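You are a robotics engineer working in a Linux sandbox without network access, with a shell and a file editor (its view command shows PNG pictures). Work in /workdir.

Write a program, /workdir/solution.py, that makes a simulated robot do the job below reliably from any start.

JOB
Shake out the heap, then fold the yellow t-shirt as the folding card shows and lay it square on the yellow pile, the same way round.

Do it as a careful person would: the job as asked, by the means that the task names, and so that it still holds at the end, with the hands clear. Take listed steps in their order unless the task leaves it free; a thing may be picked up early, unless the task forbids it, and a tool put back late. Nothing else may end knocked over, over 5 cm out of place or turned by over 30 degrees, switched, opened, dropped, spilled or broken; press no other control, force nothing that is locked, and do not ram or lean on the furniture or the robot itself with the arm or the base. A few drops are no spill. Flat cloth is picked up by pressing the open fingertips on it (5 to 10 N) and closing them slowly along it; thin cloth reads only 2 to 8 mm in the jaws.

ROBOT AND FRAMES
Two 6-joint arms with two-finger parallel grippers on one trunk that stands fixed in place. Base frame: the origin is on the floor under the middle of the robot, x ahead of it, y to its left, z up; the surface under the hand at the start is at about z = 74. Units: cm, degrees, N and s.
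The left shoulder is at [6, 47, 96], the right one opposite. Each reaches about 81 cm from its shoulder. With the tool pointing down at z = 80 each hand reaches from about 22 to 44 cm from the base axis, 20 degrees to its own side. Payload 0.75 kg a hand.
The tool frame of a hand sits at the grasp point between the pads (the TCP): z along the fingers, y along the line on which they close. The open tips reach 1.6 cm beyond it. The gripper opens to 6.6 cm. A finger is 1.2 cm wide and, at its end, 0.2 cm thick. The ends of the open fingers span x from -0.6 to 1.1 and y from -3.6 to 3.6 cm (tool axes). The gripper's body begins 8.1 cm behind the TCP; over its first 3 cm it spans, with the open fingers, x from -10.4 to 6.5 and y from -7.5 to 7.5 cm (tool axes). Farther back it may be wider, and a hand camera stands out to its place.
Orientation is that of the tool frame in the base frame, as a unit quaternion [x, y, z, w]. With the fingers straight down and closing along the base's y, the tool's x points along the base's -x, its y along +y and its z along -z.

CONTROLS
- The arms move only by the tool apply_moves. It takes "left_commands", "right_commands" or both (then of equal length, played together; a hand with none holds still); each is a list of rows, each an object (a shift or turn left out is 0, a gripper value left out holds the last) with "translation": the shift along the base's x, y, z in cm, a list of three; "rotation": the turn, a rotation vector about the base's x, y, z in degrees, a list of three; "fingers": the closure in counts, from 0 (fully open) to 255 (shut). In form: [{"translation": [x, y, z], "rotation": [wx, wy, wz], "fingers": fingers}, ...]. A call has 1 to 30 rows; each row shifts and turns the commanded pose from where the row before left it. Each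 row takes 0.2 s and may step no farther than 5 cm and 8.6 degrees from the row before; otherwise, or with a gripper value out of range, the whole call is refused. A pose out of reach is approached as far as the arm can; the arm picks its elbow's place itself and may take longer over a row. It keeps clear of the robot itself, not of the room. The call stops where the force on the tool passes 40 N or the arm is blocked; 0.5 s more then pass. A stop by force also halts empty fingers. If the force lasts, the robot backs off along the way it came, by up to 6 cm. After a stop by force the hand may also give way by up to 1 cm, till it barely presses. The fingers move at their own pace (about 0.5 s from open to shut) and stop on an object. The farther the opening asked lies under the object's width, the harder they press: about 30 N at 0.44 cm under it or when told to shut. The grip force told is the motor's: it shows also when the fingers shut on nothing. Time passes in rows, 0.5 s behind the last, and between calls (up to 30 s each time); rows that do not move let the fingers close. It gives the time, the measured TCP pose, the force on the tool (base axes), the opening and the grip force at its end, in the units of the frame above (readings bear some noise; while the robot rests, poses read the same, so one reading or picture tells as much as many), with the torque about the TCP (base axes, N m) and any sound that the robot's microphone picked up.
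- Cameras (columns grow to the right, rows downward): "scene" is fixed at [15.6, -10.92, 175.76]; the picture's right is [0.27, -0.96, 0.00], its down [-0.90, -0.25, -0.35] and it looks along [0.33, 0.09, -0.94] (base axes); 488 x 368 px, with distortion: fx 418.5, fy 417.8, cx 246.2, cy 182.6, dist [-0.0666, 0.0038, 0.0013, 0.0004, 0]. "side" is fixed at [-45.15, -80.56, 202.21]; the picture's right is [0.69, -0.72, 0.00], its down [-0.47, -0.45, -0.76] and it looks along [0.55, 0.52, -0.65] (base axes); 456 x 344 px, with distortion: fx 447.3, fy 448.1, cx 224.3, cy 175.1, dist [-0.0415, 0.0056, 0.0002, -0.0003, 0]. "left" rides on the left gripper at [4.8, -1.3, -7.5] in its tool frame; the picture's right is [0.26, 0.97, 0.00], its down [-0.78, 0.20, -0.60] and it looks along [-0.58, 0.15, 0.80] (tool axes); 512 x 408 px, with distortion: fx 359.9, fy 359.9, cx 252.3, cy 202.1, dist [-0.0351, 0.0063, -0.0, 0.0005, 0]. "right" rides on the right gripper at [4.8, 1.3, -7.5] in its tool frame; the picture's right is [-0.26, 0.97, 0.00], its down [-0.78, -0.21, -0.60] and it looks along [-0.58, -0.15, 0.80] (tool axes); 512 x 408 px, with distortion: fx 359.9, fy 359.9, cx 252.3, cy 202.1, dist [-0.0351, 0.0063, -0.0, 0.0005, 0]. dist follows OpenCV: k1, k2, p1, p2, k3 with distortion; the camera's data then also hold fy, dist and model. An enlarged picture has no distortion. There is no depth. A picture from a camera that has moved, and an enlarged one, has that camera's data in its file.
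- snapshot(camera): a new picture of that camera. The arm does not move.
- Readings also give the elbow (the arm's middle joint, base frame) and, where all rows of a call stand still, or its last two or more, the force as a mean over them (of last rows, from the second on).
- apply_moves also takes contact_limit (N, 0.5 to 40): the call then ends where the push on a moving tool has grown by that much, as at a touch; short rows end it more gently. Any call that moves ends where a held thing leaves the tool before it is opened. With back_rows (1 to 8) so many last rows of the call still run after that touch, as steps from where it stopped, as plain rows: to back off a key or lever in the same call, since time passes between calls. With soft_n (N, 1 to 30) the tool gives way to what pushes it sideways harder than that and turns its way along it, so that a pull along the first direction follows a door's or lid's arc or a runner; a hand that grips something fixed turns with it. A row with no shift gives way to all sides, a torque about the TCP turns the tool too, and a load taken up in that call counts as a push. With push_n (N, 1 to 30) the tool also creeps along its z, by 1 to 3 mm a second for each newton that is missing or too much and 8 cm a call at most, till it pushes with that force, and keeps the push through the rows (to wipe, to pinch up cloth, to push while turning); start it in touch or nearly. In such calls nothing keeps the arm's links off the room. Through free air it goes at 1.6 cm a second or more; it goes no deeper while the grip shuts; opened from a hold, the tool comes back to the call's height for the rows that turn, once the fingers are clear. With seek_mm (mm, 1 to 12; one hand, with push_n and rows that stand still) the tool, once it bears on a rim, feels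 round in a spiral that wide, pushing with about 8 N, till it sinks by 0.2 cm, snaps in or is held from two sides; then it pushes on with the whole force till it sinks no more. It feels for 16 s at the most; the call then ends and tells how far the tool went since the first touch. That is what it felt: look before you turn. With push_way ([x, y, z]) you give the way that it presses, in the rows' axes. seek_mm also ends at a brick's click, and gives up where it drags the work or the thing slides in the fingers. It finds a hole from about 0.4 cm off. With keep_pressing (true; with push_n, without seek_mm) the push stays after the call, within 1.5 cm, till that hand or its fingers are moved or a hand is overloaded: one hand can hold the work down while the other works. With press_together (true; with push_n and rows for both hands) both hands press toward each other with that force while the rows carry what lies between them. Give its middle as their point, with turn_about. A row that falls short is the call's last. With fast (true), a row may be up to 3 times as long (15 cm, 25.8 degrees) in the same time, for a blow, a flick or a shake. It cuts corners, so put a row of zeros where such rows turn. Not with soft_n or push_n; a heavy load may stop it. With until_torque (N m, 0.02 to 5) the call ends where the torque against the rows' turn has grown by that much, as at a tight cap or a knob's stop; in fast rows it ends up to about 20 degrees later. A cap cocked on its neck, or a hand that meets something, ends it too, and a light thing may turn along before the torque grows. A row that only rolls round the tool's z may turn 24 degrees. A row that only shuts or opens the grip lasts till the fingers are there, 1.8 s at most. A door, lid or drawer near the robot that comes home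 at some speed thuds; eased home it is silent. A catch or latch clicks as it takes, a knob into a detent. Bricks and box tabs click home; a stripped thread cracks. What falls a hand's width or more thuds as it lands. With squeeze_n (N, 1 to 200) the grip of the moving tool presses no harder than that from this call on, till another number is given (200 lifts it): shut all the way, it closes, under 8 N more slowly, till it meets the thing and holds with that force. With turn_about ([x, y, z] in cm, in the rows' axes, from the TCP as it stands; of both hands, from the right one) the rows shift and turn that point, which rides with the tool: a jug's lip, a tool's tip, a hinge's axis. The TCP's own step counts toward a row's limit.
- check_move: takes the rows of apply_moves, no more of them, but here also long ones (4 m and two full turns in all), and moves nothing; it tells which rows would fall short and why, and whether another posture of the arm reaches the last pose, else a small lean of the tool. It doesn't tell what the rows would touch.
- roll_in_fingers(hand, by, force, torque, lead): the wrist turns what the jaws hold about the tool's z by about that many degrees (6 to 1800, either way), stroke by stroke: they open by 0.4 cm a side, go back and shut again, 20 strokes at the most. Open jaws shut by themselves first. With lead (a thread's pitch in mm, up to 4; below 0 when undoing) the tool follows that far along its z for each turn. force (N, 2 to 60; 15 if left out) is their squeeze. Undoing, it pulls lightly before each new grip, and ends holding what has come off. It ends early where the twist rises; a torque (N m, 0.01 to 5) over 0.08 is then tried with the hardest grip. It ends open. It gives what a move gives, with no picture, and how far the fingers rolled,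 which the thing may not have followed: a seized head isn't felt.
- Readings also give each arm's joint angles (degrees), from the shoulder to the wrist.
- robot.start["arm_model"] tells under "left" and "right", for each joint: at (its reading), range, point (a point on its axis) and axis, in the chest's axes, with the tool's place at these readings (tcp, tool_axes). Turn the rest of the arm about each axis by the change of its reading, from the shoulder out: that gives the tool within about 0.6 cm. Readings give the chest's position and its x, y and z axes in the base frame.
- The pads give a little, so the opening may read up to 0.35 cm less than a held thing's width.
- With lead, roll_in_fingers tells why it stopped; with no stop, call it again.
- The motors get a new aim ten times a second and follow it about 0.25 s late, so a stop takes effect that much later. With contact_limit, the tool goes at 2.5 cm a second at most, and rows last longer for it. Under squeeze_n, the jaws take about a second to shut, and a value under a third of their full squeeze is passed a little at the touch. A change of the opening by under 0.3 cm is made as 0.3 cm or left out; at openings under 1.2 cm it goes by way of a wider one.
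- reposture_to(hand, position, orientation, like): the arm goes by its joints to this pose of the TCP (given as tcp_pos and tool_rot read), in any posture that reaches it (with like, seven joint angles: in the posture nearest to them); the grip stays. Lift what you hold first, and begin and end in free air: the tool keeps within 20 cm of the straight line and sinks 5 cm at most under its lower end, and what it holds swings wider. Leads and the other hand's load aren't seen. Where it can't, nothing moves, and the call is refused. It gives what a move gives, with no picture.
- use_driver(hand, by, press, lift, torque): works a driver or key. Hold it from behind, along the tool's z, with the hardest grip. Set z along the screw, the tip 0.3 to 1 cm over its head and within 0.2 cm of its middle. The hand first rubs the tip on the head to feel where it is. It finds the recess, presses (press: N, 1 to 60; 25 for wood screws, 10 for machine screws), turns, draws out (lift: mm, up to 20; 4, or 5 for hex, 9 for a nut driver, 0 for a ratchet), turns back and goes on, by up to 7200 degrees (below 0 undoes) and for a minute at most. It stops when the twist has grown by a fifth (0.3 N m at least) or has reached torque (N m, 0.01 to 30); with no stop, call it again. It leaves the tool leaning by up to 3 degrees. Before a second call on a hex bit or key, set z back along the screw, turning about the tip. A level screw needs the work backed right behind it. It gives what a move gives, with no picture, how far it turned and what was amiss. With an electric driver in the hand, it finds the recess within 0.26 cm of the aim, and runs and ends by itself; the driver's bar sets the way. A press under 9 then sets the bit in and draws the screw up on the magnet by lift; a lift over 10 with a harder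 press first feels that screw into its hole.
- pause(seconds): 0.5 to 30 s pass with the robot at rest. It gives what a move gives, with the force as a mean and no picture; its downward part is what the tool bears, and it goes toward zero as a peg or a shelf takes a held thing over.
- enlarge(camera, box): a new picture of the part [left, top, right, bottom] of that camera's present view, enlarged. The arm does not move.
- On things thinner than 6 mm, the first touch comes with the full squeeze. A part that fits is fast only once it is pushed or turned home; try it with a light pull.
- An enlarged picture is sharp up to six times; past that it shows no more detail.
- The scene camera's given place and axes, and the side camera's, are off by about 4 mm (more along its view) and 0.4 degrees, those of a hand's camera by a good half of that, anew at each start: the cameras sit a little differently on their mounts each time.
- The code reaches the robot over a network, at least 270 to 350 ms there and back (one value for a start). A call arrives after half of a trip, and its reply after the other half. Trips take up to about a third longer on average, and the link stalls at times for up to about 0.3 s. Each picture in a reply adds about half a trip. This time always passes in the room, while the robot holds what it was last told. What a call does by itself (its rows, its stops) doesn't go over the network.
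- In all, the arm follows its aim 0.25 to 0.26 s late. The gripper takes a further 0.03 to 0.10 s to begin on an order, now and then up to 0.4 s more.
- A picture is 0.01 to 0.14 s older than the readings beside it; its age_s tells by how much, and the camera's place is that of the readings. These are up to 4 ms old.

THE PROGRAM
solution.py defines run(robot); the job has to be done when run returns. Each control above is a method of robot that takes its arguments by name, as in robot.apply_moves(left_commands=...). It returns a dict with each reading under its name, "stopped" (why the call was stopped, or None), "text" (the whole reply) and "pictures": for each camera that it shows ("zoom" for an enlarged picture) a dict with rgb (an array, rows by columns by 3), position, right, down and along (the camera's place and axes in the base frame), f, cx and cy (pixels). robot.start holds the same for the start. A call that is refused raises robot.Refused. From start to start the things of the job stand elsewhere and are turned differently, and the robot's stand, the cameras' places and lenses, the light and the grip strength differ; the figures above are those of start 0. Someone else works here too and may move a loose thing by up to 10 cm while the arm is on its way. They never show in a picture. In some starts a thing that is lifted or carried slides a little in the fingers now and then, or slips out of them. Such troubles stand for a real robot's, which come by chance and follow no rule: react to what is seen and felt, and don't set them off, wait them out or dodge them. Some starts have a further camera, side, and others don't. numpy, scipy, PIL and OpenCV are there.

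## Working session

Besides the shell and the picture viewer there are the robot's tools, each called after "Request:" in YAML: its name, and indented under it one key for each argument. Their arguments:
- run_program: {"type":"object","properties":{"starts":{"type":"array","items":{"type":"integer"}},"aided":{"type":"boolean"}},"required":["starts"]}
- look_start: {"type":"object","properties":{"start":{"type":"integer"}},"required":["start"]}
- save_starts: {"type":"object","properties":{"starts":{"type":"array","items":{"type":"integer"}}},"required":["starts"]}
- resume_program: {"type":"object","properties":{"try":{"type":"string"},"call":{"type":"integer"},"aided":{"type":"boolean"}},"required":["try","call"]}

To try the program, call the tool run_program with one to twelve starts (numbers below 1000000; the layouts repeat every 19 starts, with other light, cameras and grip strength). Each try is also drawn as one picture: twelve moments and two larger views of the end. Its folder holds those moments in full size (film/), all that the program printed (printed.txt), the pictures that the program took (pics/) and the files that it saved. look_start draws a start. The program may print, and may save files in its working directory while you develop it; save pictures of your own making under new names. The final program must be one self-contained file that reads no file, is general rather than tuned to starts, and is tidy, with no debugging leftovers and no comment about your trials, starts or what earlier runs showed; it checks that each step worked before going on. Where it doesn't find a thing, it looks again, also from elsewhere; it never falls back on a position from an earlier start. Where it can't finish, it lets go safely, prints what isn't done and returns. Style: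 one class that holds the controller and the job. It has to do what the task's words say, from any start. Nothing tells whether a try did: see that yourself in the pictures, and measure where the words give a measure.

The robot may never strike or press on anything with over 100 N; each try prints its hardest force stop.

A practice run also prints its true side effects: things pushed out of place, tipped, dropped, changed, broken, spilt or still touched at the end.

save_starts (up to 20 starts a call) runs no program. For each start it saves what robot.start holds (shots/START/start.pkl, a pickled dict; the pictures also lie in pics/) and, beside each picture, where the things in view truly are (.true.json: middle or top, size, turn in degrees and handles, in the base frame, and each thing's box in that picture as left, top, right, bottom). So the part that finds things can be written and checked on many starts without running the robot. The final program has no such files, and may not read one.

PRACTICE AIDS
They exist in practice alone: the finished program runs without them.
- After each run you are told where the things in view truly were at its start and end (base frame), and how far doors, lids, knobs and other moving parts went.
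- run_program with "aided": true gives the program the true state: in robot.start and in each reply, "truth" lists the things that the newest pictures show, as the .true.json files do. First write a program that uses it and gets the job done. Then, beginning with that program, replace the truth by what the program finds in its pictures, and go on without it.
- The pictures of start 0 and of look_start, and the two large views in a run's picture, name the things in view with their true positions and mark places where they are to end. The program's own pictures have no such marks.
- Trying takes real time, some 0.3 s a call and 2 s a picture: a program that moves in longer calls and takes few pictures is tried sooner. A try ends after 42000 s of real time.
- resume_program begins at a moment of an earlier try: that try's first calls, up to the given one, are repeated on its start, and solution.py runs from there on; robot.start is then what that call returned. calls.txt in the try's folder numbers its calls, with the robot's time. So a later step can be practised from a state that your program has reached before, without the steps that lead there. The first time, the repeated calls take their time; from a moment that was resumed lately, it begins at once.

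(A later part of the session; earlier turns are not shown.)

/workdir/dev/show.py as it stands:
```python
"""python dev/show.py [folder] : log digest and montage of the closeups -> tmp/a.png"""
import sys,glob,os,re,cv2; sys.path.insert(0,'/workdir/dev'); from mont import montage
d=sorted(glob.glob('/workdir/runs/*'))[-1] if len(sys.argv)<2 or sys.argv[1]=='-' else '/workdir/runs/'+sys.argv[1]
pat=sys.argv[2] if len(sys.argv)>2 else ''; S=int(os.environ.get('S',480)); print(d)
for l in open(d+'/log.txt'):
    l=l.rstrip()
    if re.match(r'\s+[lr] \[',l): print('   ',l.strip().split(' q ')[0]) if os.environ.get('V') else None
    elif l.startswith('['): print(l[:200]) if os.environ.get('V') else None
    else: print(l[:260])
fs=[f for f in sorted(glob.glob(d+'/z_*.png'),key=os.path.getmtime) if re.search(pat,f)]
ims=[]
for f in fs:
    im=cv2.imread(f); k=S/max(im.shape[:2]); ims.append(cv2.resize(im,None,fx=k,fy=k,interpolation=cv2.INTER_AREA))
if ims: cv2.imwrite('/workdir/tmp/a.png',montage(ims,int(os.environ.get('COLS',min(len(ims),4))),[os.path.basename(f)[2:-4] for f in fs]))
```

```bash
cd /workdir && cat dev/x.py
```

```text
WALL = 3000
SOFT = ('did not fold',)
def variant(start): return {}
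def end_at(d, u, way):
    own = local(GRID[d.shirt], d.frame); return way * (way * own[abs(own[:, 0] - u) < 0.5, 1]).max()
def grab(d, options, opening=5.0, force=7, thickness=0.3):
    grips = d.choose(options); d.pinch(grips, opening, force, thickness)
    for h in grips: d.held[h] = np.zeros(2)
    say('  widths', [d.state[h + '_gripper_width'] for h in grips]); return grips
def unroll(d, ends, length, gap, drag=3, ahead=61):
    def stage(hanging, lift=0):
        pts = {h: at(ends[h] + (hanging + drag * min(hanging / 22, 1), 0), TABLE + 1.8 + hanging + lift) for h in HANDS}
        pts['left'][0] = min(pts['left'][0], ahead)
        left, right = (within_reach(h, np.r_[pts[h], 0, 0, 0])[:3] for h in HANDS)
        right[1] = left[1] - np.sqrt(gap ** 2 - (right - left)[0] ** 2 - (right - left)[2] ** 2)
        return {h: d.carrying(h, p) for h, p in zip(HANDS, (left, right))}
    d.move({**d.raised(HANDS, 5), 'speed': 3}, stage(length, 4), {}, speed=6)
    d.closeup('hang', np.mean([d.aim[h][:2] for h in HANDS], 0), 30, TABLE + 22, ('scene', 'side'))
    stages = [stage(s) for s in np.linspace(length, 0, 25)]
    d.move({h: [p[h] for p in stages] for h in HANDS}, speed=4)
def shot(d, tag, half=29):
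    d.find_shirt(); d.closeup(tag, GRID[d.shirt].mean(0), half, TABLE, ('scene', 'side'))
def refit(d):
    for _ in range(2):
        u, v = local(d.rim, d.frame).T
        d.frame, dist = register(d.rim[(u > -6) & ((u < 15) | (v < -10))], traced(OUTLINE), d.frame)
    say('  refit', r1(d.frame), round(np.mean(dist < 1.2), 2))
def begin(d, folder, n):
    d.load(folder, n)
    for h in HANDS:
        if h not in d.held: d.resync(h)
    d.find_shirt()
def spread(d, opening=4.5, force=3):
    hands = list(d.held); d.held.clear(); d.press(hands, force, opening, 0.5); d.let_go(*hands)
def far_fold(d, lines, opening, hem_spot, tip_spot, outers, tilts, lean, z, loop=(2.0, 3.0), shots=True):
    own = local(GRID[d.shirt], d.frame)
    hem = furthest(own[own[:, 1] < -15], (1, -1)); tip = furthest(own, (1, 0.1))
    side = own[abs(own[:, 1] - hem[1] - 1.5) < 0.4, 0].max()
    spots = {'left': np.array([side, end_at(d, side - 1.5, -1)]) + hem_spot, 'right': tip + tip_spot}
    say('  spots', r1(hem), r1(tip), {h: r1(s) for h, s in spots.items()})
    grab(d, {h: d.aimed_pinches(h, place(spots[h], d.frame), d.frame[2] + o, t, 15) for h, o, t in zip(HANDS, outers, tilts)}, opening)
    across = axes(d.frame[2])[0]
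    grips = {h: local(d.where(h), d.frame) - (0.5, 0) for h in HANDS}
    flaps = np.array([grips[h][0] for h in HANDS]) - lines
    ends = {h: place((line - flap + lp, grips[h][1]), d.frame) for h, line, flap, lp in zip(HANDS, lines, flaps, loop)}
    d.move({h: arc(d.aim[h], d.carrying(h, at(ends[h], TABLE + zz), l * across), 0.45 * flap + 1) for h, flap, zz, l in zip(HANDS, flaps, z, lean)}, speed=3)
    d.find_shirt()
    further = np.clip(1.8 * (d.side_edge(1) - lines), (-1, -1), (3, 6)); say('  further', further)
    d.move({h: d.aim[h] - np.r_[length * across, 0, 0, 0, 0] for h, length in zip(HANDS, further)}, speed=2)
    d.closeup('pulled', GRID[d.shirt].mean(0), 27, TABLE, ('scene', 'side'))
def withdraw(d, opening=3.0, length=5):
    hands = list(d.held); d.held.clear()
    back = {h: d.aim[h] + np.r_[-length * swing(d.aim[h][3:5]).apply(-UP), 0, 0, 0] for h in hands}
    d.move({**d.raised(hands, 0), 'opening': opening, 'rows': 2}, back, {h: p + 5 * RISE for h, p in back.items()}, speed=3); d.park(*hands)
def scoop(d, options, outers, opening=4.0, force=7, thickness=0.3, share=1.0, tag=None):
    """options are planned at the places where the fingers meet; the inner finger stays put by share."""
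    grips = d.choose(options); op = opening if isinstance(opening, dict) else {h: opening for h in grips}
    out = {h: heading(g[5] + 90) * np.sign(heading(g[5] + 90) @ heading(outers[h])) for h, g in grips.items()}
    shift = {h: np.r_[share * op[h] / 2 * out[h], 0, 0, 0, 0] for h in grips}
    say('  scoop', {h: r1(g) for h, g in grips.items()}, op); d.looks[-1]['grips'] += [(g + shift[h], op[h]) for h, g in grips.items()]
    above = lambda z: {h: g + shift[h] + z * RISE for h, g in grips.items()}
    d.move({**above(12), 'opening': op, 'speed': 12}, {}, {**above(1.8 + thickness), 'speed': 3.5})
    low = {h: d.made_up(h) - 1.4 * RISE for h in grips}
    steps = [{**{h: low[h] - min(s + 0.2, 1) * shift[h] for h in grips}, 'opening': {h: max(op[h] * (1 - s), 1.3) if s < 1 else 0 for h in grips}} for s in (0.2, 0.45, 0.7, 1)]
    d.move(low, {'rows': 4}, *steps, {'opening': 0}, push_n=force, push_way=[0, 0, -1], squeeze_n=60)
    for h in grips:
        d.sent[h][2] = d.aim[h][2] = d.reading(h)[2] - 0.6; d.held[h] = np.zeros(2)
    say('  widths', [d.state[h + '_gripper_width'] for h in grips], {h: r1(d.where(h)[:2] - g[:2]) for h, g in grips.items()}); return grips
def far_fold(d, lines, opening, hem_spot, tip_spot, outers, tilts, lean, z, loop=(2.0, 3.0), height=(5, 9), share=1.0):
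    own = local(GRID[d.shirt], d.frame)
    hem = furthest(own[own[:, 1] < -15], (1, -1)); tip = furthest(own, (1, 0.1))
    side = own[abs(own[:, 1] - hem[1] - 1.5) < 0.4, 0].max()
    spots = {'left': np.array([side, end_at(d, side - 1.5, -1)]) + hem_spot, 'right': tip + tip_spot}
    say('  spots', r1(hem), r1(tip), {h: r1(s) for h, s in spots.items()})
    outers = {h: d.frame[2] + o for h, o in zip(HANDS, outers)}
    scoop(d, {h: d.aimed_pinches(h, place(spots[h], d.frame), outers[h], t, 25) for h, t in zip(HANDS, tilts)}, outers, opening, share=share)
    across = axes(d.frame[2])[0]
    grips = {h: local(d.where(h), d.frame) for h in HANDS}
    flaps = np.array([grips[h][0] for h in HANDS]) - lines
    ends = {h: place((line - flap + lp, grips[h][1]), d.frame) for h, line, flap, lp in zip(HANDS, lines, flaps, loop)}
    d.move({h: arc(d.aim[h], d.carrying(h, at(ends[h], TABLE + zz), d.aim[h][3:5] + l * across), hh) for h, zz, l, hh in zip(HANDS, z, lean, height)}, speed=3)
    d.find_shirt()
    further = np.clip(1.8 * (d.side_edge(1) - lines), (-1, -1), (3, 6)); say('  further', further)
    d.move({h: d.aim[h] - np.r_[length * across, 0, 0, 0, 0] for h, length in zip(HANDS, further)}, speed=2)
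    d.closeup('pulled', GRID[d.shirt].mean(0), 27, TABLE, ('scene', 'side'))
def follow(d, outline, normals, guess, spread=7):
    E = ndimage.gaussian_filter(d.view.yellow.astype(np.float32), 1.2), ndimage.gaussian_filter((d.view.wood & ~d.view.yellow).astype(np.float32), 1.2)
    def score(f): return (sample(E[0], place(outline - 0.5 * normals, f)) * sample(E[1], place(outline + 0.5 * normals, f))).sum()
    c = [np.r_[place((du, dv), guess), guess[2] + t] for du in np.arange(-2, 2.1, 0.4) for dv in np.arange(-spread, spread, 0.3) for t in (-6, -3, 0, 3, 6)]
    s = [score(f) for f in c]; f = c[np.argmax(s)]
    say('  follow', r1(guess), '->', r1(f), round(max(s)), 'of', len(outline)); return f
def hem_fold(d, u0=8.0, inner=2.6, opening=4.0, tilts=(7, 7), end_z=4, short=4.8, target=(38.3, -11.5)):
    depth = depth_in(d.shirt); gy, gx = np.gradient(ndimage.gaussian_filter(depth, 3))
    own = local(d.rim, d.frame); keep = own[:, 1] > -4
    outline = own[keep]; normals = unit(np.column_stack([sample(gy, d.rim[keep]), sample(gx, d.rim[keep])])) @ axes(d.frame[2]).T
    hem_mid = sum(d.edge_at(s, -33, -28) for s in (1, -1)) / 2; top_mid = sum(d.edge_at(s, -2, 7) for s in (1, -1)) / 2
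    shoulder = np.mean([end_at(d, top_mid + u, 1) for u in (-8.6, 8.6)])
    spots = {h: np.array([hem_mid + s * u0, end_at(d, hem_mid + s * u0, -1) + inner]) for h, s in zip(HANDS, (1, -1))}
    say('  spots', {h: r1(s) for h, s in spots.items()}, 'mid', r1([hem_mid, top_mid]), 'shoulder', r1(shoulder))
    d.memo.update(outline=outline, shoulder=shoulder, top_mid=top_mid)
    outers = {h: d.frame[2] + 180 for h in HANDS}
    grips = scoop(d, {h: d.aimed_pinches(h, place(spots[h], d.frame), outers[h], t, 32, (-130, 130)) for h, t in zip(HANDS, tilts)}, outers, opening, thickness=0.8)
    goals = {h: (spots[h][0] - hem_mid + top_mid, shoulder - short) for h in HANDS}
    grips = {h: d.aim[h].copy() for h in HANDS}
    needed = np.array(target) - place((top_mid, shoulder), d.frame)
    out = needed[0] + 1.5
    shift = min(SHOULDER['right'][1] + np.sqrt(74.5 ** 2 - (grips['right'][0] + out - 6) ** 2) - grips['right'][1], needed[1] - 3)
    height = np.clip(14 + (needed[1] - shift - 3) / 0.85, 14, 23); say('  needed', needed, 'shift', shift, 'height', height)
    d.move({h: g + np.r_[0.5 * out, 0.2 * shift, 0.4 * height, 0, 0, 0] for h, g in grips.items()},
           {h: g + np.r_[out, shift, height, 0, 0, 0] for h, g in grips.items()}, speed=3)
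    d.find_shirt(); d.closeup('drawn', (38, -6), 30, TABLE + 5, ('scene',))
    d.frame = follow(d, outline, normals, d.frame + np.r_[needed, 0], 5)
    toward_hem = -axes(d.frame[2])[1]
    def stage(before, z): return kept_apart({h: d.carrying(h, at(place((u, v - before), d.frame), TABLE + z), {'left': (0, -10), 'right': (5, 30)}[h]) for h, (u, v) in goals.items()})
    stages = [stage(*p) for p in resampled([(20, min(height, 19)), (14, 17), (8, 13), (3, 8), (0, end_z)], np.linspace(0, 1, 9))]
    for p in stages: say('   ', {h: r1(p[h]) for h in HANDS}, r1(clearance(*(bulk(h, p[h]) for h in HANDS))))
    d.move({h: [p[h] for p in stages] for h in HANDS}, speed=3)
    say('  at', {h: r1(local(d.where(h), d.frame)) for h in HANDS}, goals)
```

Request:
resume_program:
  try: "023_start3"
  call: 113
  aided: true

```text
start 3: the program ran to its end; ended at 243 s after 12 calls; force stops 0; side effects: none; picture: runs/028_start3/film.png
truly, at the start (base frame, cm): yellow t-shirt middle [44.9, -8.4, 77.5], its own corners (two of the hem, then the upper outer ends) [[47.4, -14.4, 74.1], [42.6, -9.3, 74.1], [45.9, 2.2, 74.1], [48.7, -5.9, 74.1]], the middle of its top edge [47.1, -6.7, 81.6], 17% lying open; folded yellow t-shirt middle [40.7, 22.7, 77.1], turned -85.0 degrees; folded yellow t-shirt middle [41.9, 23.5, 75.0], turned -87.0 degrees
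truly, at the end (base frame, cm): yellow t-shirt middle [40.9, -1.1, 75.3], its own corners (two of the hem, then the upper outer ends) [[37.1, -11.4, 75.3], [46.7, -12.2, 75.6], [38.0, -2.8, 75.7], [44.1, -5.9, 74.5]], the middle of its top edge [40.0, -13.2, 74.3], 27% lying open; amethyst box middle [33.5, -62.8, 75.7], turned -85.0 degrees; malachite box middle [33.5, -52.6, 75.7], turned -96.0 degrees; brown carton left bottom flap middle [35.0, -78.5, 74.8], turned to 0.0 degrees (shut 90.0, open 0.0); pyrite box middle [42.7, -62.8, 75.7], turned -93.0 degrees; brown carton front bottom flap middle [34.6, -82.0, 74.2], turned to 0.0 degrees (shut 90.0, open 0.0); azurite box middle [42.7, -52.6, 75.7], turned -83.0 degrees; brown carton left wall middle [43.0, -78.5, 74.8], turned to 2.0 degrees (shut 90.0, open 0.0); brown carton middle [43.0, -82.0, 74.2], turned -90.0 degrees; brown carton left top flap middle [51.0, -78.5, 74.8], turned to 0.0 degrees (shut 90.0, open 0.0); brown carton back bottom flap middle [34.6, -96.0, 75.1], turned to 0.0 degrees (shut 90.0, open 0.0)
truly, parts that move: brown carton left bottom flap turns from 90 (shut) to 0 (open) degrees: 0 at the start, 0 to 0 on the way, 0 at the end; brown carton front bottom flap turns from 90 (shut) to 0 (open) degrees: 0 at the start, 0 to 0 on the way, 0 at the end; brown carton left wall turns from 90 (shut) to 0 (open) degrees: 2 at the start, 2 to 2 on the way, 2 at the end; brown carton left top flap turns from 90 (shut) to 0 (open) degrees: 0 at the start, 0 to 0 on the way, 0 at the end; brown carton back bottom flap turns from 90 (shut) to 0 (open) degrees: 0 at the start, 0 to 0 on the way, 0 at the end
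```

```bash
cd /workdir && cat src/a_base.py
```

```text
"""Shake out a t-shirt, fold it as the card shows and lay it square on its pile.

Lengths are in cm and angles in degrees. A hand's pose is six numbers: the place
of its fingertips, the lean of its fingers (a vector in the table's plane) and
its twist (the bearing of the side that faces away from its camera).
"""
from contextlib import suppress
from itertools import islice, product
from types import SimpleNamespace

import cv2
import numpy as np
from scipy import ndimage
from scipy.spatial import cKDTree
from scipy.spatial.transform import Rotation
from scipy.stats import siegelslopes

HANDS = ('left', 'right')
TABLE = 74.0
UP, RISE = np.eye(3)[2], np.eye(6)[2]
ROBOT_FRONT, DECK_EDGE = 19.4, (18.0, 82.0)
SHOULDER = {'left': np.array([6.0, 47.0, 96.0]), 'right': np.array([6.0, -47.0, 96.0])}
PARKED = {'left': (20, 62, 104), 'right': (20, -66, 104)}
UPPER_ARM, FOREARM, HAND, FINGERTIP = 30.6, 30.0, 21.6, 1.6
FULL_OPENING, PLAIN_SPEED = 6.6, 4.5
FINGERS_DOWN = Rotation.from_quat([0, 1, 0, 0])
LEANS = np.array(sorted(np.arange(-60, 130.5, 0.5), key=abs))

# Likely errors: five joints of each arm, then the scene camera's place and direction.
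ERROR_SIZES = np.r_[np.radians([1.5, 1.0, 1.0, 3.5, 2.0] * 2), [0.4] * 3, np.radians([0.4] * 3)]

# The flat shirt, as (across, toward the collar) from the middle between its sleeve tips.
HALF_OUTLINE = np.array([(0, 10.6), (5.8, 12.5), (14.7, 8.8), (21, 5), (26, 0),
                         (21, -7.8), (17, -7), (16, -35), (0, -35)])
OUTLINE = np.vstack([HALF_OUTLINE, HALF_OUTLINE[-2:0:-1] * (-1, 1)])
SLEEVE_TIP, HEM_CORNER = HALF_OUTLINE[4], HALF_OUTLINE[7]

# A folded shirt, as (across, toward the collar) from its middle.
FOLDED_HALF = np.array([10.1, 12.2])
PRINT_BELOW_MIDDLE = 3.1
PILE_TOP = TABLE + 4.1

# Pictures are redrawn as top views on this grid.
PIXELS, FAR_LEFT, GRID_SHAPE = 5, np.array([90.0, 65.0]), (400, 680)


def expect(condition, complaint):
    if not condition:
        raise RuntimeError(complaint)


def norm(v):
    return np.linalg.norm(v, axis=-1)


def unit(v):
    return np.asarray(v, float) / np.maximum(norm(v), 1e-9)[..., None]


def heading(angle):
    return np.stack([np.cos(np.radians(angle)), np.sin(np.radians(angle))], -1)


def bearing(v):
    return np.degrees(np.arctan2(v[1], v[0]))


def wrap(angle, period=360):
    return (angle + period / 2) % period - period / 2


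def at(point, z):
    return np.array([point[0], point[1], z], float)


def axes(angle):
    """Rows: a shirt's across and collar directions, when its collar points along angle."""
    return np.array([heading(angle + 90), heading(angle)])


def place(local, frame):
    """From a shirt's own coordinates to the table's; frame is (x, y, collar bearing)."""
    return frame[:2] + np.asarray(local) @ axes(frame[2])


def local(points, frame):
    return (np.asarray(points)[..., :2] - frame[:2]) @ axes(frame[2]).T


# ---------------------------------------------------------------- arm geometry

def swing(lean):
    lean = np.asarray(lean, float)
    return Rotation.from_rotvec(np.stack([lean[..., 1], -lean[..., 0], 0 * lean[..., 0]], -1), degrees=True)


def lean_of(direction):
    return unit(direction[:2]) * np.degrees(np.arctan2(norm(direction[:2]), -direction[2]))


def orientation(pose):
    return swing(pose[3:5]) * Rotation.from_euler('z', pose[5], degrees=True) * FINGERS_DOWN


def outward(hand, point):
    return bearing(np.asarray(point)[:2] - SHOULDER[hand][:2])


def limbs(hand, tip, direction):
    """The wrist as seen from the shoulder, and the forearm's direction."""
    wrist = tip - HAND * direction - SHOULDER[hand]
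    span = norm(wrist)
    bend = np.arccos(np.clip((FOREARM ** 2 + span ** 2 - UPPER_ARM ** 2) / (2 * FOREARM * span), -1, 1))
    pitch = (np.arctan2(wrist[..., 2], norm(wrist[..., :2])) - bend)[..., None]
    return wrist, np.concatenate([unit(wrist[..., :2]) * np.cos(pitch), np.sin(pitch)], -1)


def arm_can(hand, tip, leans, stretch=57.5):
    """For each lean: the arm reaches tip, and its wrist stays bent downward."""
    direction = swing(leans).apply(-UP)
    wrist, forearm = limbs(hand, tip, direction)
    straight = (direction * forearm).sum(-1)
    downward = (np.cross(forearm, direction) * np.cross(UP, wrist)).sum(-1) > 0
    return ((norm(wrist) <= stretch) & (norm(wrist[..., :2]) > 14) & downward
            & (straight < np.cos(np.radians(15))) & (straight > -0.4))


def within_reach(hand, pose):
    """The nearest pose that the arm can take: leaning first, and only then falling short."""
    pose = np.array(pose, float)
    for _ in range(200):
        away = pose[:3] - SHOULDER[hand]
        leans = pose[3:5] + LEANS[:, None] * unit(away[:2])
        for stretch in (57.5, 58.2, 58.8):
            possible = arm_can(hand, pose[:3], leans, stretch)
            if possible.any():
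                pose[3:5] = leans[possible.argmax()]
                return pose
        pose[:2] -= 0.25 * unit(away[:2]) * np.sign(norm(away) - 45)
    return pose


def bulk(hand, pose):
    """Balls that enclose a gripper and its forearm: their middles and radii."""
    rotation = orientation(pose)
    wrist, forearm = limbs(hand, pose[:3], rotation.apply(UP))
    gripper = pose[:3] + rotation.apply([(0, 0, -11), (0, 0, -16), (-8, 0, -11.5)])
    middles = np.vstack([gripper, SHOULDER[hand] + wrist - np.array([[0], [8], [16]]) * forearm])
    return middles, np.array([6.3, 6.3, 3.2, 5, 4.5, 4.5])


def off_deck(pose):
    """How far a gripper stays from the deck that carries the arms."""
    parts = pose[:3] + orientation(pose).apply([(-8, 0, -11.5), (5, 0, -9.5), (0, 5, -11.2), (0, -5, -11.2), (0, 0, -18)])
    return (norm(np.maximum(parts[:, ::2] - DECK_EDGE, 0)) - (3.2, 2, 3.2, 3.2, 5)).min()


def clearance(one, other):
    return (norm(one[0][:, None] - other[0]) - one[1][:, None] - other[1]).min()


def kept_apart(poses):
    """Poses for both hands, with the grippers leaning away from each other as far as is needed."""
    poses = {hand: within_reach(hand, pose) for hand, pose in poses.items()}
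    for _ in range(20):
        left, right = (bulk(hand, poses[hand]) for hand in HANDS)
        if clearance(left, right) > 1.2:
            break
        apart = unit((left[0][0] - right[0][0])[:2]) + (0, 1)
        for hand, sign in zip(HANDS, (-1, 1)):
            leaned = within_reach(hand, poses[hand] + np.r_[0, 0, 0, 2 * sign * apart, 0])
            if off_deck(leaned) > 1:
                poses[hand] = leaned
    return poses


def resampled(route, where, marks=None):
    marks = np.linspace(0, 1, len(route)) if marks is None else marks
    return np.stack([np.interp(where, marks, column) for column in np.transpose(route)], -1)


def arc(start, end, height):
    """Poses from start to end along half an ellipse."""
    angle = np.linspace(0, np.pi, 13)[1:, None]
    return start + (end - start) * (1 - np.cos(angle)) / 2 + np.sin(angle) * height * RISE


def error_terms(hand, tip, direction, camera):
    """How errors of the arms' joints and of the camera's mount shift a hand in the picture, and turn it."""
    wrist, forearm = limbs(hand, tip, direction)
    level = unit(np.cross(UP, wrist))
    joint_axes = np.array([UP, level, level, forearm, unit(np.cross(forearm, direction))])
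    pivots = SHOULDER[hand] + np.array([0 * UP, 0 * UP, wrist - FOREARM * forearm, wrist, wrist])
    own = slice(5 * HANDS.index(hand), 5 * HANDS.index(hand) + 5)
    shift, turn = np.zeros((2, 3, len(ERROR_SIZES)))
    shift[:, own], turn[:, own] = np.cross(joint_axes, tip - pivots).T, joint_axes.T
    ray = tip - camera
    shift[:, 10:] = np.hstack([np.eye(3), np.cross(np.eye(3), ray).T])
    return shift[:2] - np.outer(ray[:2] / ray[2], shift[2]), turn


def fit_errors(terms, measured):
    """The most plausible errors that explain the measurements; stray ones count for little."""
    terms, measured = np.array(terms) * ERROR_SIZES / 0.12, np.array(measured) / 0.12
    weight = np.ones(len(measured))
    for _ in range(10):
        errors = np.linalg.solve(terms.T * weight @ terms + np.eye(len(ERROR_SIZES)), terms.T * weight @ measured)
        weight = 1 / (1 + ((terms @ errors - measured) / 2) ** 2)
    return errors * ERROR_SIZES


# ---------------------------------------------------------------- pictures

def to_cell(points):
    return ((FAR_LEFT - np.asarray(points)[..., :2]) * PIXELS)[..., ::-1]


def from_cell(cells):
    return FAR_LEFT - np.asarray(cells)[..., ::-1] / PIXELS


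GRID = from_cell(np.stack(np.meshgrid(np.arange(GRID_SHAPE[1]), np.arange(GRID_SHAPE[0])), -1))


def sample(image, points):
    cells = np.moveaxis(to_cell(points)[..., ::-1], -1, 0)
    return ndimage.map_coordinates(image.astype(np.float32), cells.reshape(2, -1), order=1).reshape(cells.shape[1:])


def disc(radius):
    size = 2 * round(radius * PIXELS) + 1
    return cv2.getStructuringElement(cv2.MORPH_ELLIPSE, (size, size))


def grow(mask, radius):
    return cv2.dilate(mask.astype(np.uint8), disc(radius)) > 0


def shrink(mask, radius):
    return cv2.erode(mask.astype(np.uint8), disc(radius)) > 0


def depth_in(mask):
    """Distance from the mask's border: positive inside it, negative outside."""
    inside, outside = (cv2.distanceTransform(m.astype(np.uint8), cv2.DIST_L2, 5) for m in (mask, ~mask))
    return (inside - outside - np.where(mask, 0.5, -0.5)) / PIXELS


def largest(mask):
    labels, count = ndimage.label(mask)
    return labels == 1 + np.bincount(labels.ravel())[1:].argmax() if count else mask


def border(mask):
    return mask & ~ndimage.binary_erosion(mask)


def project(picture, points):
    offset = np.asarray(points, float) - picture['position']
    x, y = (offset @ picture[axis] / (offset @ picture['along']) for axis in ('right', 'down'))
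    if picture.get('dist') is not None:
        k1, k2, p1, p2, k3 = picture['dist']
        r2 = x * x + y * y
        gain = 1 + k1 * r2 + k2 * r2 ** 2 + k3 * r2 ** 3
        x, y = (x * gain + 2 * p1 * x * y + p2 * (r2 + 2 * x * x),
                y * gain + p1 * (r2 + 2 * y * y) + 2 * p2 * x * y)
    return np.stack([picture['f'] * x + picture['cx'], picture.get('fy', picture['f']) * y + picture['cy']], -1)


def wood_tint(green, tint, seen):
    """The table's tint at each brightness: it fades where sunlight nearly blinds the camera."""
    even = ndimage.maximum_filter(green, 7) - ndimage.minimum_filter(green, 7) < 0.13 * green
    plain = seen & even & (green > 60)
    counts = np.histogram2d(green[plain], tint[plain], [np.arange(0, 261, 4), np.arange(0.1, 0.581, 0.01)])[0]
    counts = ndimage.gaussian_filter(counts, (0.7, 1.2))
    first, commonest = np.unravel_index(counts.argmax(), counts.shape)
    ridge = np.zeros(len(counts))
    for levels in (range(first, len(counts)), range(first, -1, -1)):
        index = commonest
        for level in levels:
            lowest = max(index - 4, 0)
            near = counts[level, lowest:index + 4]
            if near.max() > 4:
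                index = lowest + near.argmax()
            ridge[level] = 0.105 + 0.01 * index
    return np.interp(green, np.arange(2, 260, 4), ndimage.gaussian_filter1d(ridge, 1))


def top_view(picture, z=TABLE + 0.4):
    """The picture as seen from straight above at height z, sorted by colour."""
    points = np.dstack([GRID, np.full(GRID_SHAPE, z)])
    pixels = project(picture, points).astype(np.float32)
    ahead = unit(points - picture['position']) @ picture['along'] > 0.6
    seen = ahead & ((pixels > 1) & (pixels < np.array(picture['rgb'].shape[1::-1]) - 2)).all(-1)
    rgb = cv2.remap(picture['rgb'], pixels[..., 0], pixels[..., 1], cv2.INTER_LINEAR, borderMode=cv2.BORDER_REPLICATE)
    red, green, blue = np.moveaxis(cv2.GaussianBlur(rgb.astype(np.float32), (0, 0), 0.9) + 2, -1, 0)
    tint = np.log(green / blue)
    excess = tint - wood_tint(green, tint, seen)
    white = max(np.percentile(green[seen], 99.9), 215)
    warm = seen & (red > 0.97 * green)
    yellow = warm & (green > 30) & (excess > np.clip(0.0033 * (white - green), 0.035, 0.19))
    wood = warm & ~yellow & (green > 45) & (excess > -0.13) & (tint > 0.14)
    purple = seen & (tint < -0.12) & (red > 1.1 * green)
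    return SimpleNamespace(rgb=rgb, green=green, seen=seen, yellow=yellow, wood=wood, purple=purple)


def find_fingertips(picture, tip, rotation):
    """Where an enlarged picture shows the end of the shut fingers, at the height of tip."""
    red, _, blue = np.moveaxis(cv2.GaussianBlur(picture['rgb'].astype(np.float32), (0, 0), 1.5) + 2, -1, 0)
    warmth, background = np.log(red / blue), np.percentile(red, 70)
    darkest = red <= np.percentile(red, 5)
    grey = (abs(warmth - np.median(warmth[darkest]) - 0.05) < 0.3) & (red < 0.72 * background)
    pixels = np.argwhere(largest(ndimage.binary_opening(grey, iterations=2)))[:, ::-1]
    if len(pixels) < 200:
        return None
    origin, behind, beside = project(picture, [tip, tip - rotation.apply(UP), tip + rotation.apply([1, 0, 0])])
    basis = np.array([origin - behind, beside - origin])
    along, across = np.linalg.solve(basis.T, (pixels - origin).T)
    end = np.sort(along)[-10]
    across = across[abs(along - end + 0.5) < 0.08]
    if len(across) < 5 or not 1.05 < np.ptp(across) < 2.0:
        return None
    u, v = origin + np.array([end, (across.min() + across.max()) / 2 + 0.1]) @ basis
    ray = (np.array(picture['along']) + np.array(picture['right']) * (u - picture['cx']) / picture['f']
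           + np.array(picture['down']) * (v - picture['cy']) / picture['f'])
    found = picture['position'] + ray * (tip[2] - picture['position'][2]) / ray[2]
    return found[:2] if norm(found - tip) < 4.5 else None


def find_front_edge(view):
    """The table's front edge, as its distance from the robot and the bearing of its normal.

    It is the clearest straight change of colour between the robot and the cloth.
    """
    red, green, blue = np.moveaxis(np.log(view.rgb + 4.0), -1, 0)
    cloth = largest(shrink(view.yellow, 1))
    angles, distances, along = np.arange(-54.0, 55.0), np.arange(16, 48, 0.25), np.arange(-50.0, 50.0)
    lines = np.array([distances[:, None, None] * heading(a) + along[:, None] * heading(a + 90) for a in angles])
    wood = sample(view.wood & shrink(view.seen, 1.5) & ~grow(cloth, 2), lines)[:, 8:] > 0.5
    change = 0
    for shade, step in ((green, 0.3), (red - green, 0.05), (green - blue, 0.2)):
        values = sample(shade, lines)
        change += (np.clip((values[:, 6:-2] - values[:, 2:-6]) / step, -1, 1) * wood).sum(-1) ** 2
    distances = distances[4:-4]
    possible = (distances > ROBOT_FRONT) & (distances < (GRID[cloth] @ heading(angles).T).min(0, initial=40)[:, None])
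    score = change * distances * possible * (change == ndimage.maximum_filter(change, (5, 9)))
    row, column = np.unravel_index(score.argmax(), score.shape)
    return distances[column], angles[row]


def find_folded(view, near=None):
    """The frame of the folded shirt whose print shows in a view at its height, or None."""
    cloth = ndimage.binary_fill_holes(view.yellow | view.purple)
    evidence = ndimage.gaussian_filter(cloth.astype(np.float32) - (~cloth & view.wood), 1.5)
    steps = np.linspace(-1, 1, 13)[:, None]
    sides = [(steps * (0, 8) + (9.8 * sign, 0), (sign, 0)) for sign in (1, -1)]
    sides += [(steps * (7.5, 0) + (0, 11.6 * sign - 0.3), (0, sign)) for sign in (1, -1)]
    rim, away = np.vstack([p for p, _ in sides]), np.repeat([d for _, d in sides], len(steps), 0)
    offsets = np.linspace(0.3, 2.1, 7)[:, None, None] * away
    labels, count = ndimage.label(view.purple & cloth)
    best, best_score = None, 0.45
    for label in range(1, count + 1):
        spot = GRID[labels == label]
        if not 18 < len(spot) / PIXELS ** 2 < 42 or (near is not None and norm(spot.mean(0) - near[:2]) > 20):
            continue
        frames = np.array([np.r_[spot.mean(0) + PRINT_BELOW_MIDDLE * heading(a), a] for a in np.arange(-180, 180, 0.5)])
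        contrast = sample(evidence, np.array([[place(rim - offsets, f), place(rim + offsets, f)] for f in frames]))
        score = ndimage.gaussian_filter1d((contrast[:, 0] - contrast[:, 1]).mean((1, 2)) / 2, 3, mode='wrap')
        if score.max() > best_score:
            best, best_score = frames[score.argmax()], score.max()
    return best


def register(points, outline, frame, hold_turn=0.0):
    """Fit a frame so that the points lie on the outline. Returns it and the points' distances."""
    tree, frame = cKDTree(outline), np.array(frame, float)
    for scale in np.geomspace(4, 0.7, 60):
        own = local(points, frame)
        distance, nearest = tree.query(own)
        weight = 1 / (1 + (distance / scale) ** 2)
        weight /= weight.sum()
        here, there = own - weight @ own, outline[nearest] - weight @ outline[nearest]
        turn = np.arctan2(weight @ (here[:, 0] * there[:, 1] - here[:, 1] * there[:, 0]),
                          weight @ (here * there).sum(-1) + hold_turn)
        middle = place(weight @ own, frame)
        frame[2] += np.degrees(turn)
        frame[:2] = middle - (weight @ outline[nearest]) @ axes(frame[2])
    return frame, distance


def traced(polygon, step=0.2):
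    """Points all along a closed polygon."""
    return np.vstack([np.linspace(a, b, int(norm(b - a) / step) + 1, endpoint=False)
                      for a, b in zip(polygon, np.roll(polygon, -1, 0))])


def furthest(points, direction):
    """The corner of a set of points that lies furthest in a direction."""
    reach = points @ unit(direction)
    return points[reach > reach.max() - 0.25].mean(0)


def loose_corner(shirt):
    """The far corner of the part that sticks out furthest from the body of the cloth."""
    radius = min(5.0, 0.8 * depth_in(shirt).max())
    body = largest(grow(shrink(shirt, radius), radius))
    length = -depth_in(body) * shirt
    end = GRID.reshape(-1, 2)[length.argmax()]
    part = shirt & (length > 0.4 * length.max()) & (norm(GRID - end) < 9)
    return furthest(GRID[part], unit(end - GRID[body].mean(0)) + (0.9, 0))


def half_spans(frame):
    """How far a folded shirt reaches from its middle along the table's x and y."""
    return FOLDED_HALF @ abs(axes(frame[2]))


def after_push(frame, way, length, turn):
    """Where a folded shirt gets to if it is pushed along the bearing way while it turns steadily."""
    return frame + np.r_[length * heading(way + turn / 2), turn]
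```

```bash
cd /workdir && V=1 S=600 COLS=3 python dev/show.py | tail -40
```

```text
/workdir/runs/028_start3
variant {}
  look v01_start 114 T [[33.8, 6.2, 75.0], [42.1, 7.2, 75.6], [35.9, -28.6, 76.2], [41.9, -31.6, 74.5]] neck [38.3, -39.1, 74.2] open 0.53 top 76.9 pile [39.6, 22.9, 1.5]
  spots {'left': [7.7, -33.0], 'right': [-8.3, -31.8]} mid [-0.3, 0.8] shoulder 11.0
  scoop {'left': [44.1, 5.2, 74.0, -4.1, -7.0, -0.6], 'right': [28.1, 4.0, 74.0, 6.3, -6.7, 2.6]} {'left': 4.0, 'right': 4.0}
[115] start 11r wall 4 t 225.5  left joints allow a turn about the tool's z of: [210.0, -130.0] | right joints allow a turn about the tool's z of: [100.0, -240.0]
    l [44.3, 7.6, 76.4, -3.5, -6.3, 0.8] err [0.2, 0.4, -0.2] F [1.0, -1.1, 0.4] w 4.01
    r [28.1, 5.2, 76.7, 9.0, -3.6, 2.7] err [0.0, -0.7, 0.1] F [0.9, 0.5, 0.2] w 4.05
[116] start 10r push wall 72 t 228.4  left joints allow a turn about the tool's z of: [220.0, -130.0] | right joints allow a turn about the tool's z of: [100.0, -130.0]
    l [44.3, 5.7, 73.8, -3.7, -6.4, 0.8] err [0.4, 0.9, -1.5] F [-3.2, 6.3, 6.6] w 0.58
    r [28.2, 4.5, 74.5, 8.8, -5.3, 2.5] err [0.0, -0.1, -0.7] F [0.6, 1.7, 7.1] w 0.48
  widths [0.58, 0.48] {'left': [0.1, 0.5], 'right': [0.1, 0.5]}
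  needed [ 1.25333695 27.30076686] shift 18.503719893068457 height 20.820055255184887
[117] start 11r wall 160 t 231.4  left joints allow a turn about the tool's z of: [200.0, -140.0] | right joints allow a turn about the tool's z of: [80.0, -260.0]
    l [46.8, 23.1, 93.3, -4.7, -6.2, 0.3] err [0.2, -0.1, -0.8] F [4.3, -2.6, 0.5] w 0.54
    r [31.5, 22.0, 93.1, 27.8, 48.7, 0.9] err [0.6, -1.2, -1.6] F [-0.8, -5.4, 0.2] w 0.34
  look v02_start 118 T [[36.1, 19.9, 95.2], [45.6, 22.5, 96.0], [38.3, -2.4, 76.1], [44.1, -5.9, 74.5]] neck [40.0, -13.1, 74.3] open 0.43 top 96.1 pile [39.6, 22.9, 1.5]
  follow [37.5, -0.5, -90.3] -> [38.7, -2.1, -93.3] 217 of 240
    {'left': [48.3, 11.2, 93.0, 0.0, -10.0, -0.6], 'right': [32.4, 12.1, 93.0, 5.0, 30.0, 2.6]} 1.6
    {'left': [48.2, 8.2, 92.0, 0.0, -10.0, -0.6], 'right': [32.2, 9.1, 92.0, 5.0, 30.0, 2.6]} 1.6
    {'left': [48.0, 5.2, 91.0, 2.8, -12.8, -0.6], 'right': [32.0, 6.1, 91.0, 5.0, 30.0, 2.6]} 1.5
    {'left': [47.8, 2.2, 89.0, 5.5, -15.8, -0.6], 'right': [31.8, 3.1, 89.0, 5.0, 30.0, 2.6]} 1.6
    {'left': [47.6, -0.8, 87.0, 7.9, -19.0, -0.6], 'right': [31.7, 0.1, 87.0, 5.0, 30.0, 2.6]} 1.7
    {'left': [47.5, -3.3, 84.5, 9.9, -22.0, -0.6], 'right': [31.5, -2.4, 84.5, 5.0, 30.0, 2.6]} 1.8
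    {'left': [47.4, -5.8, 82.0, 12.0, -25.4, -0.6], 'right': [31.4, -4.9, 82.0, 5.0, 30.0, 2.6]} 2.1
    {'left': [47.3, -7.3, 80.0, 13.6, -27.9, -0.6], 'right': [31.3, -6.4, 80.0, 5.0, 30.0, 2.6]} 2.3
    {'left': [47.2, -8.8, 78.0, 15.1, -30.5, -0.6], 'right': [31.2, -7.9, 78.0, 5.0, 30.0, 2.6]} 2.6
[120] start 14r wall 301 t 236.4  left joints allow a turn about the tool's z of: [220.0, -130.0] | right joints allow a turn about the tool's z of: [170.0, -180.0]
    l [47.4, -8.0, 77.9, 17.8, -32.0, 1.1] err [0.2, 0.7, -0.1] F [0.0, -0.8, 0.1] w 0.54
    r [31.1, -8.5, 78.4, 6.0, 29.3, 2.1] err [-0.0, -0.5, 0.4] F [0.6, -0.1, 0.6] w 0.34
  at {'left': [8.9, 5.4], 'right': [-7.2, 6.8]} {'left': (np.float64(8.808636239495037), np.float64(6.198914284396047)), 'right': (np.float64(-7.191363760504962), np.float64(6.198914284396047))}
[121] start 6r wall 366 t 238.6  left joints allow a turn about the tool's z of: [220.0, -120.0] | right joints allow a turn about the tool's z of: [150.0, -200.0]
    l [47.0, -7.7, 82.2, 16.7, -31.1, 0.6] err [-0.2, 1.1, -2.8] F [-0.1, 0.3, -1.7] w 3.43
    r [30.6, -9.0, 83.9, 5.0, 27.9, 1.8] err [-0.5, -1.1, -1.1] F [-0.7, 0.2, -1.2] w 3.43
[122] start 8r wall 377 t 241.1  left joints allow a turn about the tool's z of: [180.0, -170.0] | right joints allow a turn about the tool's z of: [170.0, -170.0]
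    l [19.9, 61.5, 104.5, 0.0, -0.3, 47.9] err [-0.0, -0.4, 0.5] F [-1.2, -0.2, -0.6] w 3.43
    r [19.7, -65.8, 103.8, -0.1, -0.1, -54.1] err [-0.2, 0.1, -0.2] F [-0.8, 0.3, -0.7] w 3.43
  look v03_start 123 T [[37.1, -11.4, 75.3], [46.7, -12.2, 75.6], [38.0, -2.8, 75.7], [44.1, -5.9, 74.5]] neck [40.0, -13.2, 74.3] open 0.27 top 78.9 pile [39.6, 22.9, 1.0]
  ends [-12.3, 12.0]
== end call 125 wall 380 t 241.1
```

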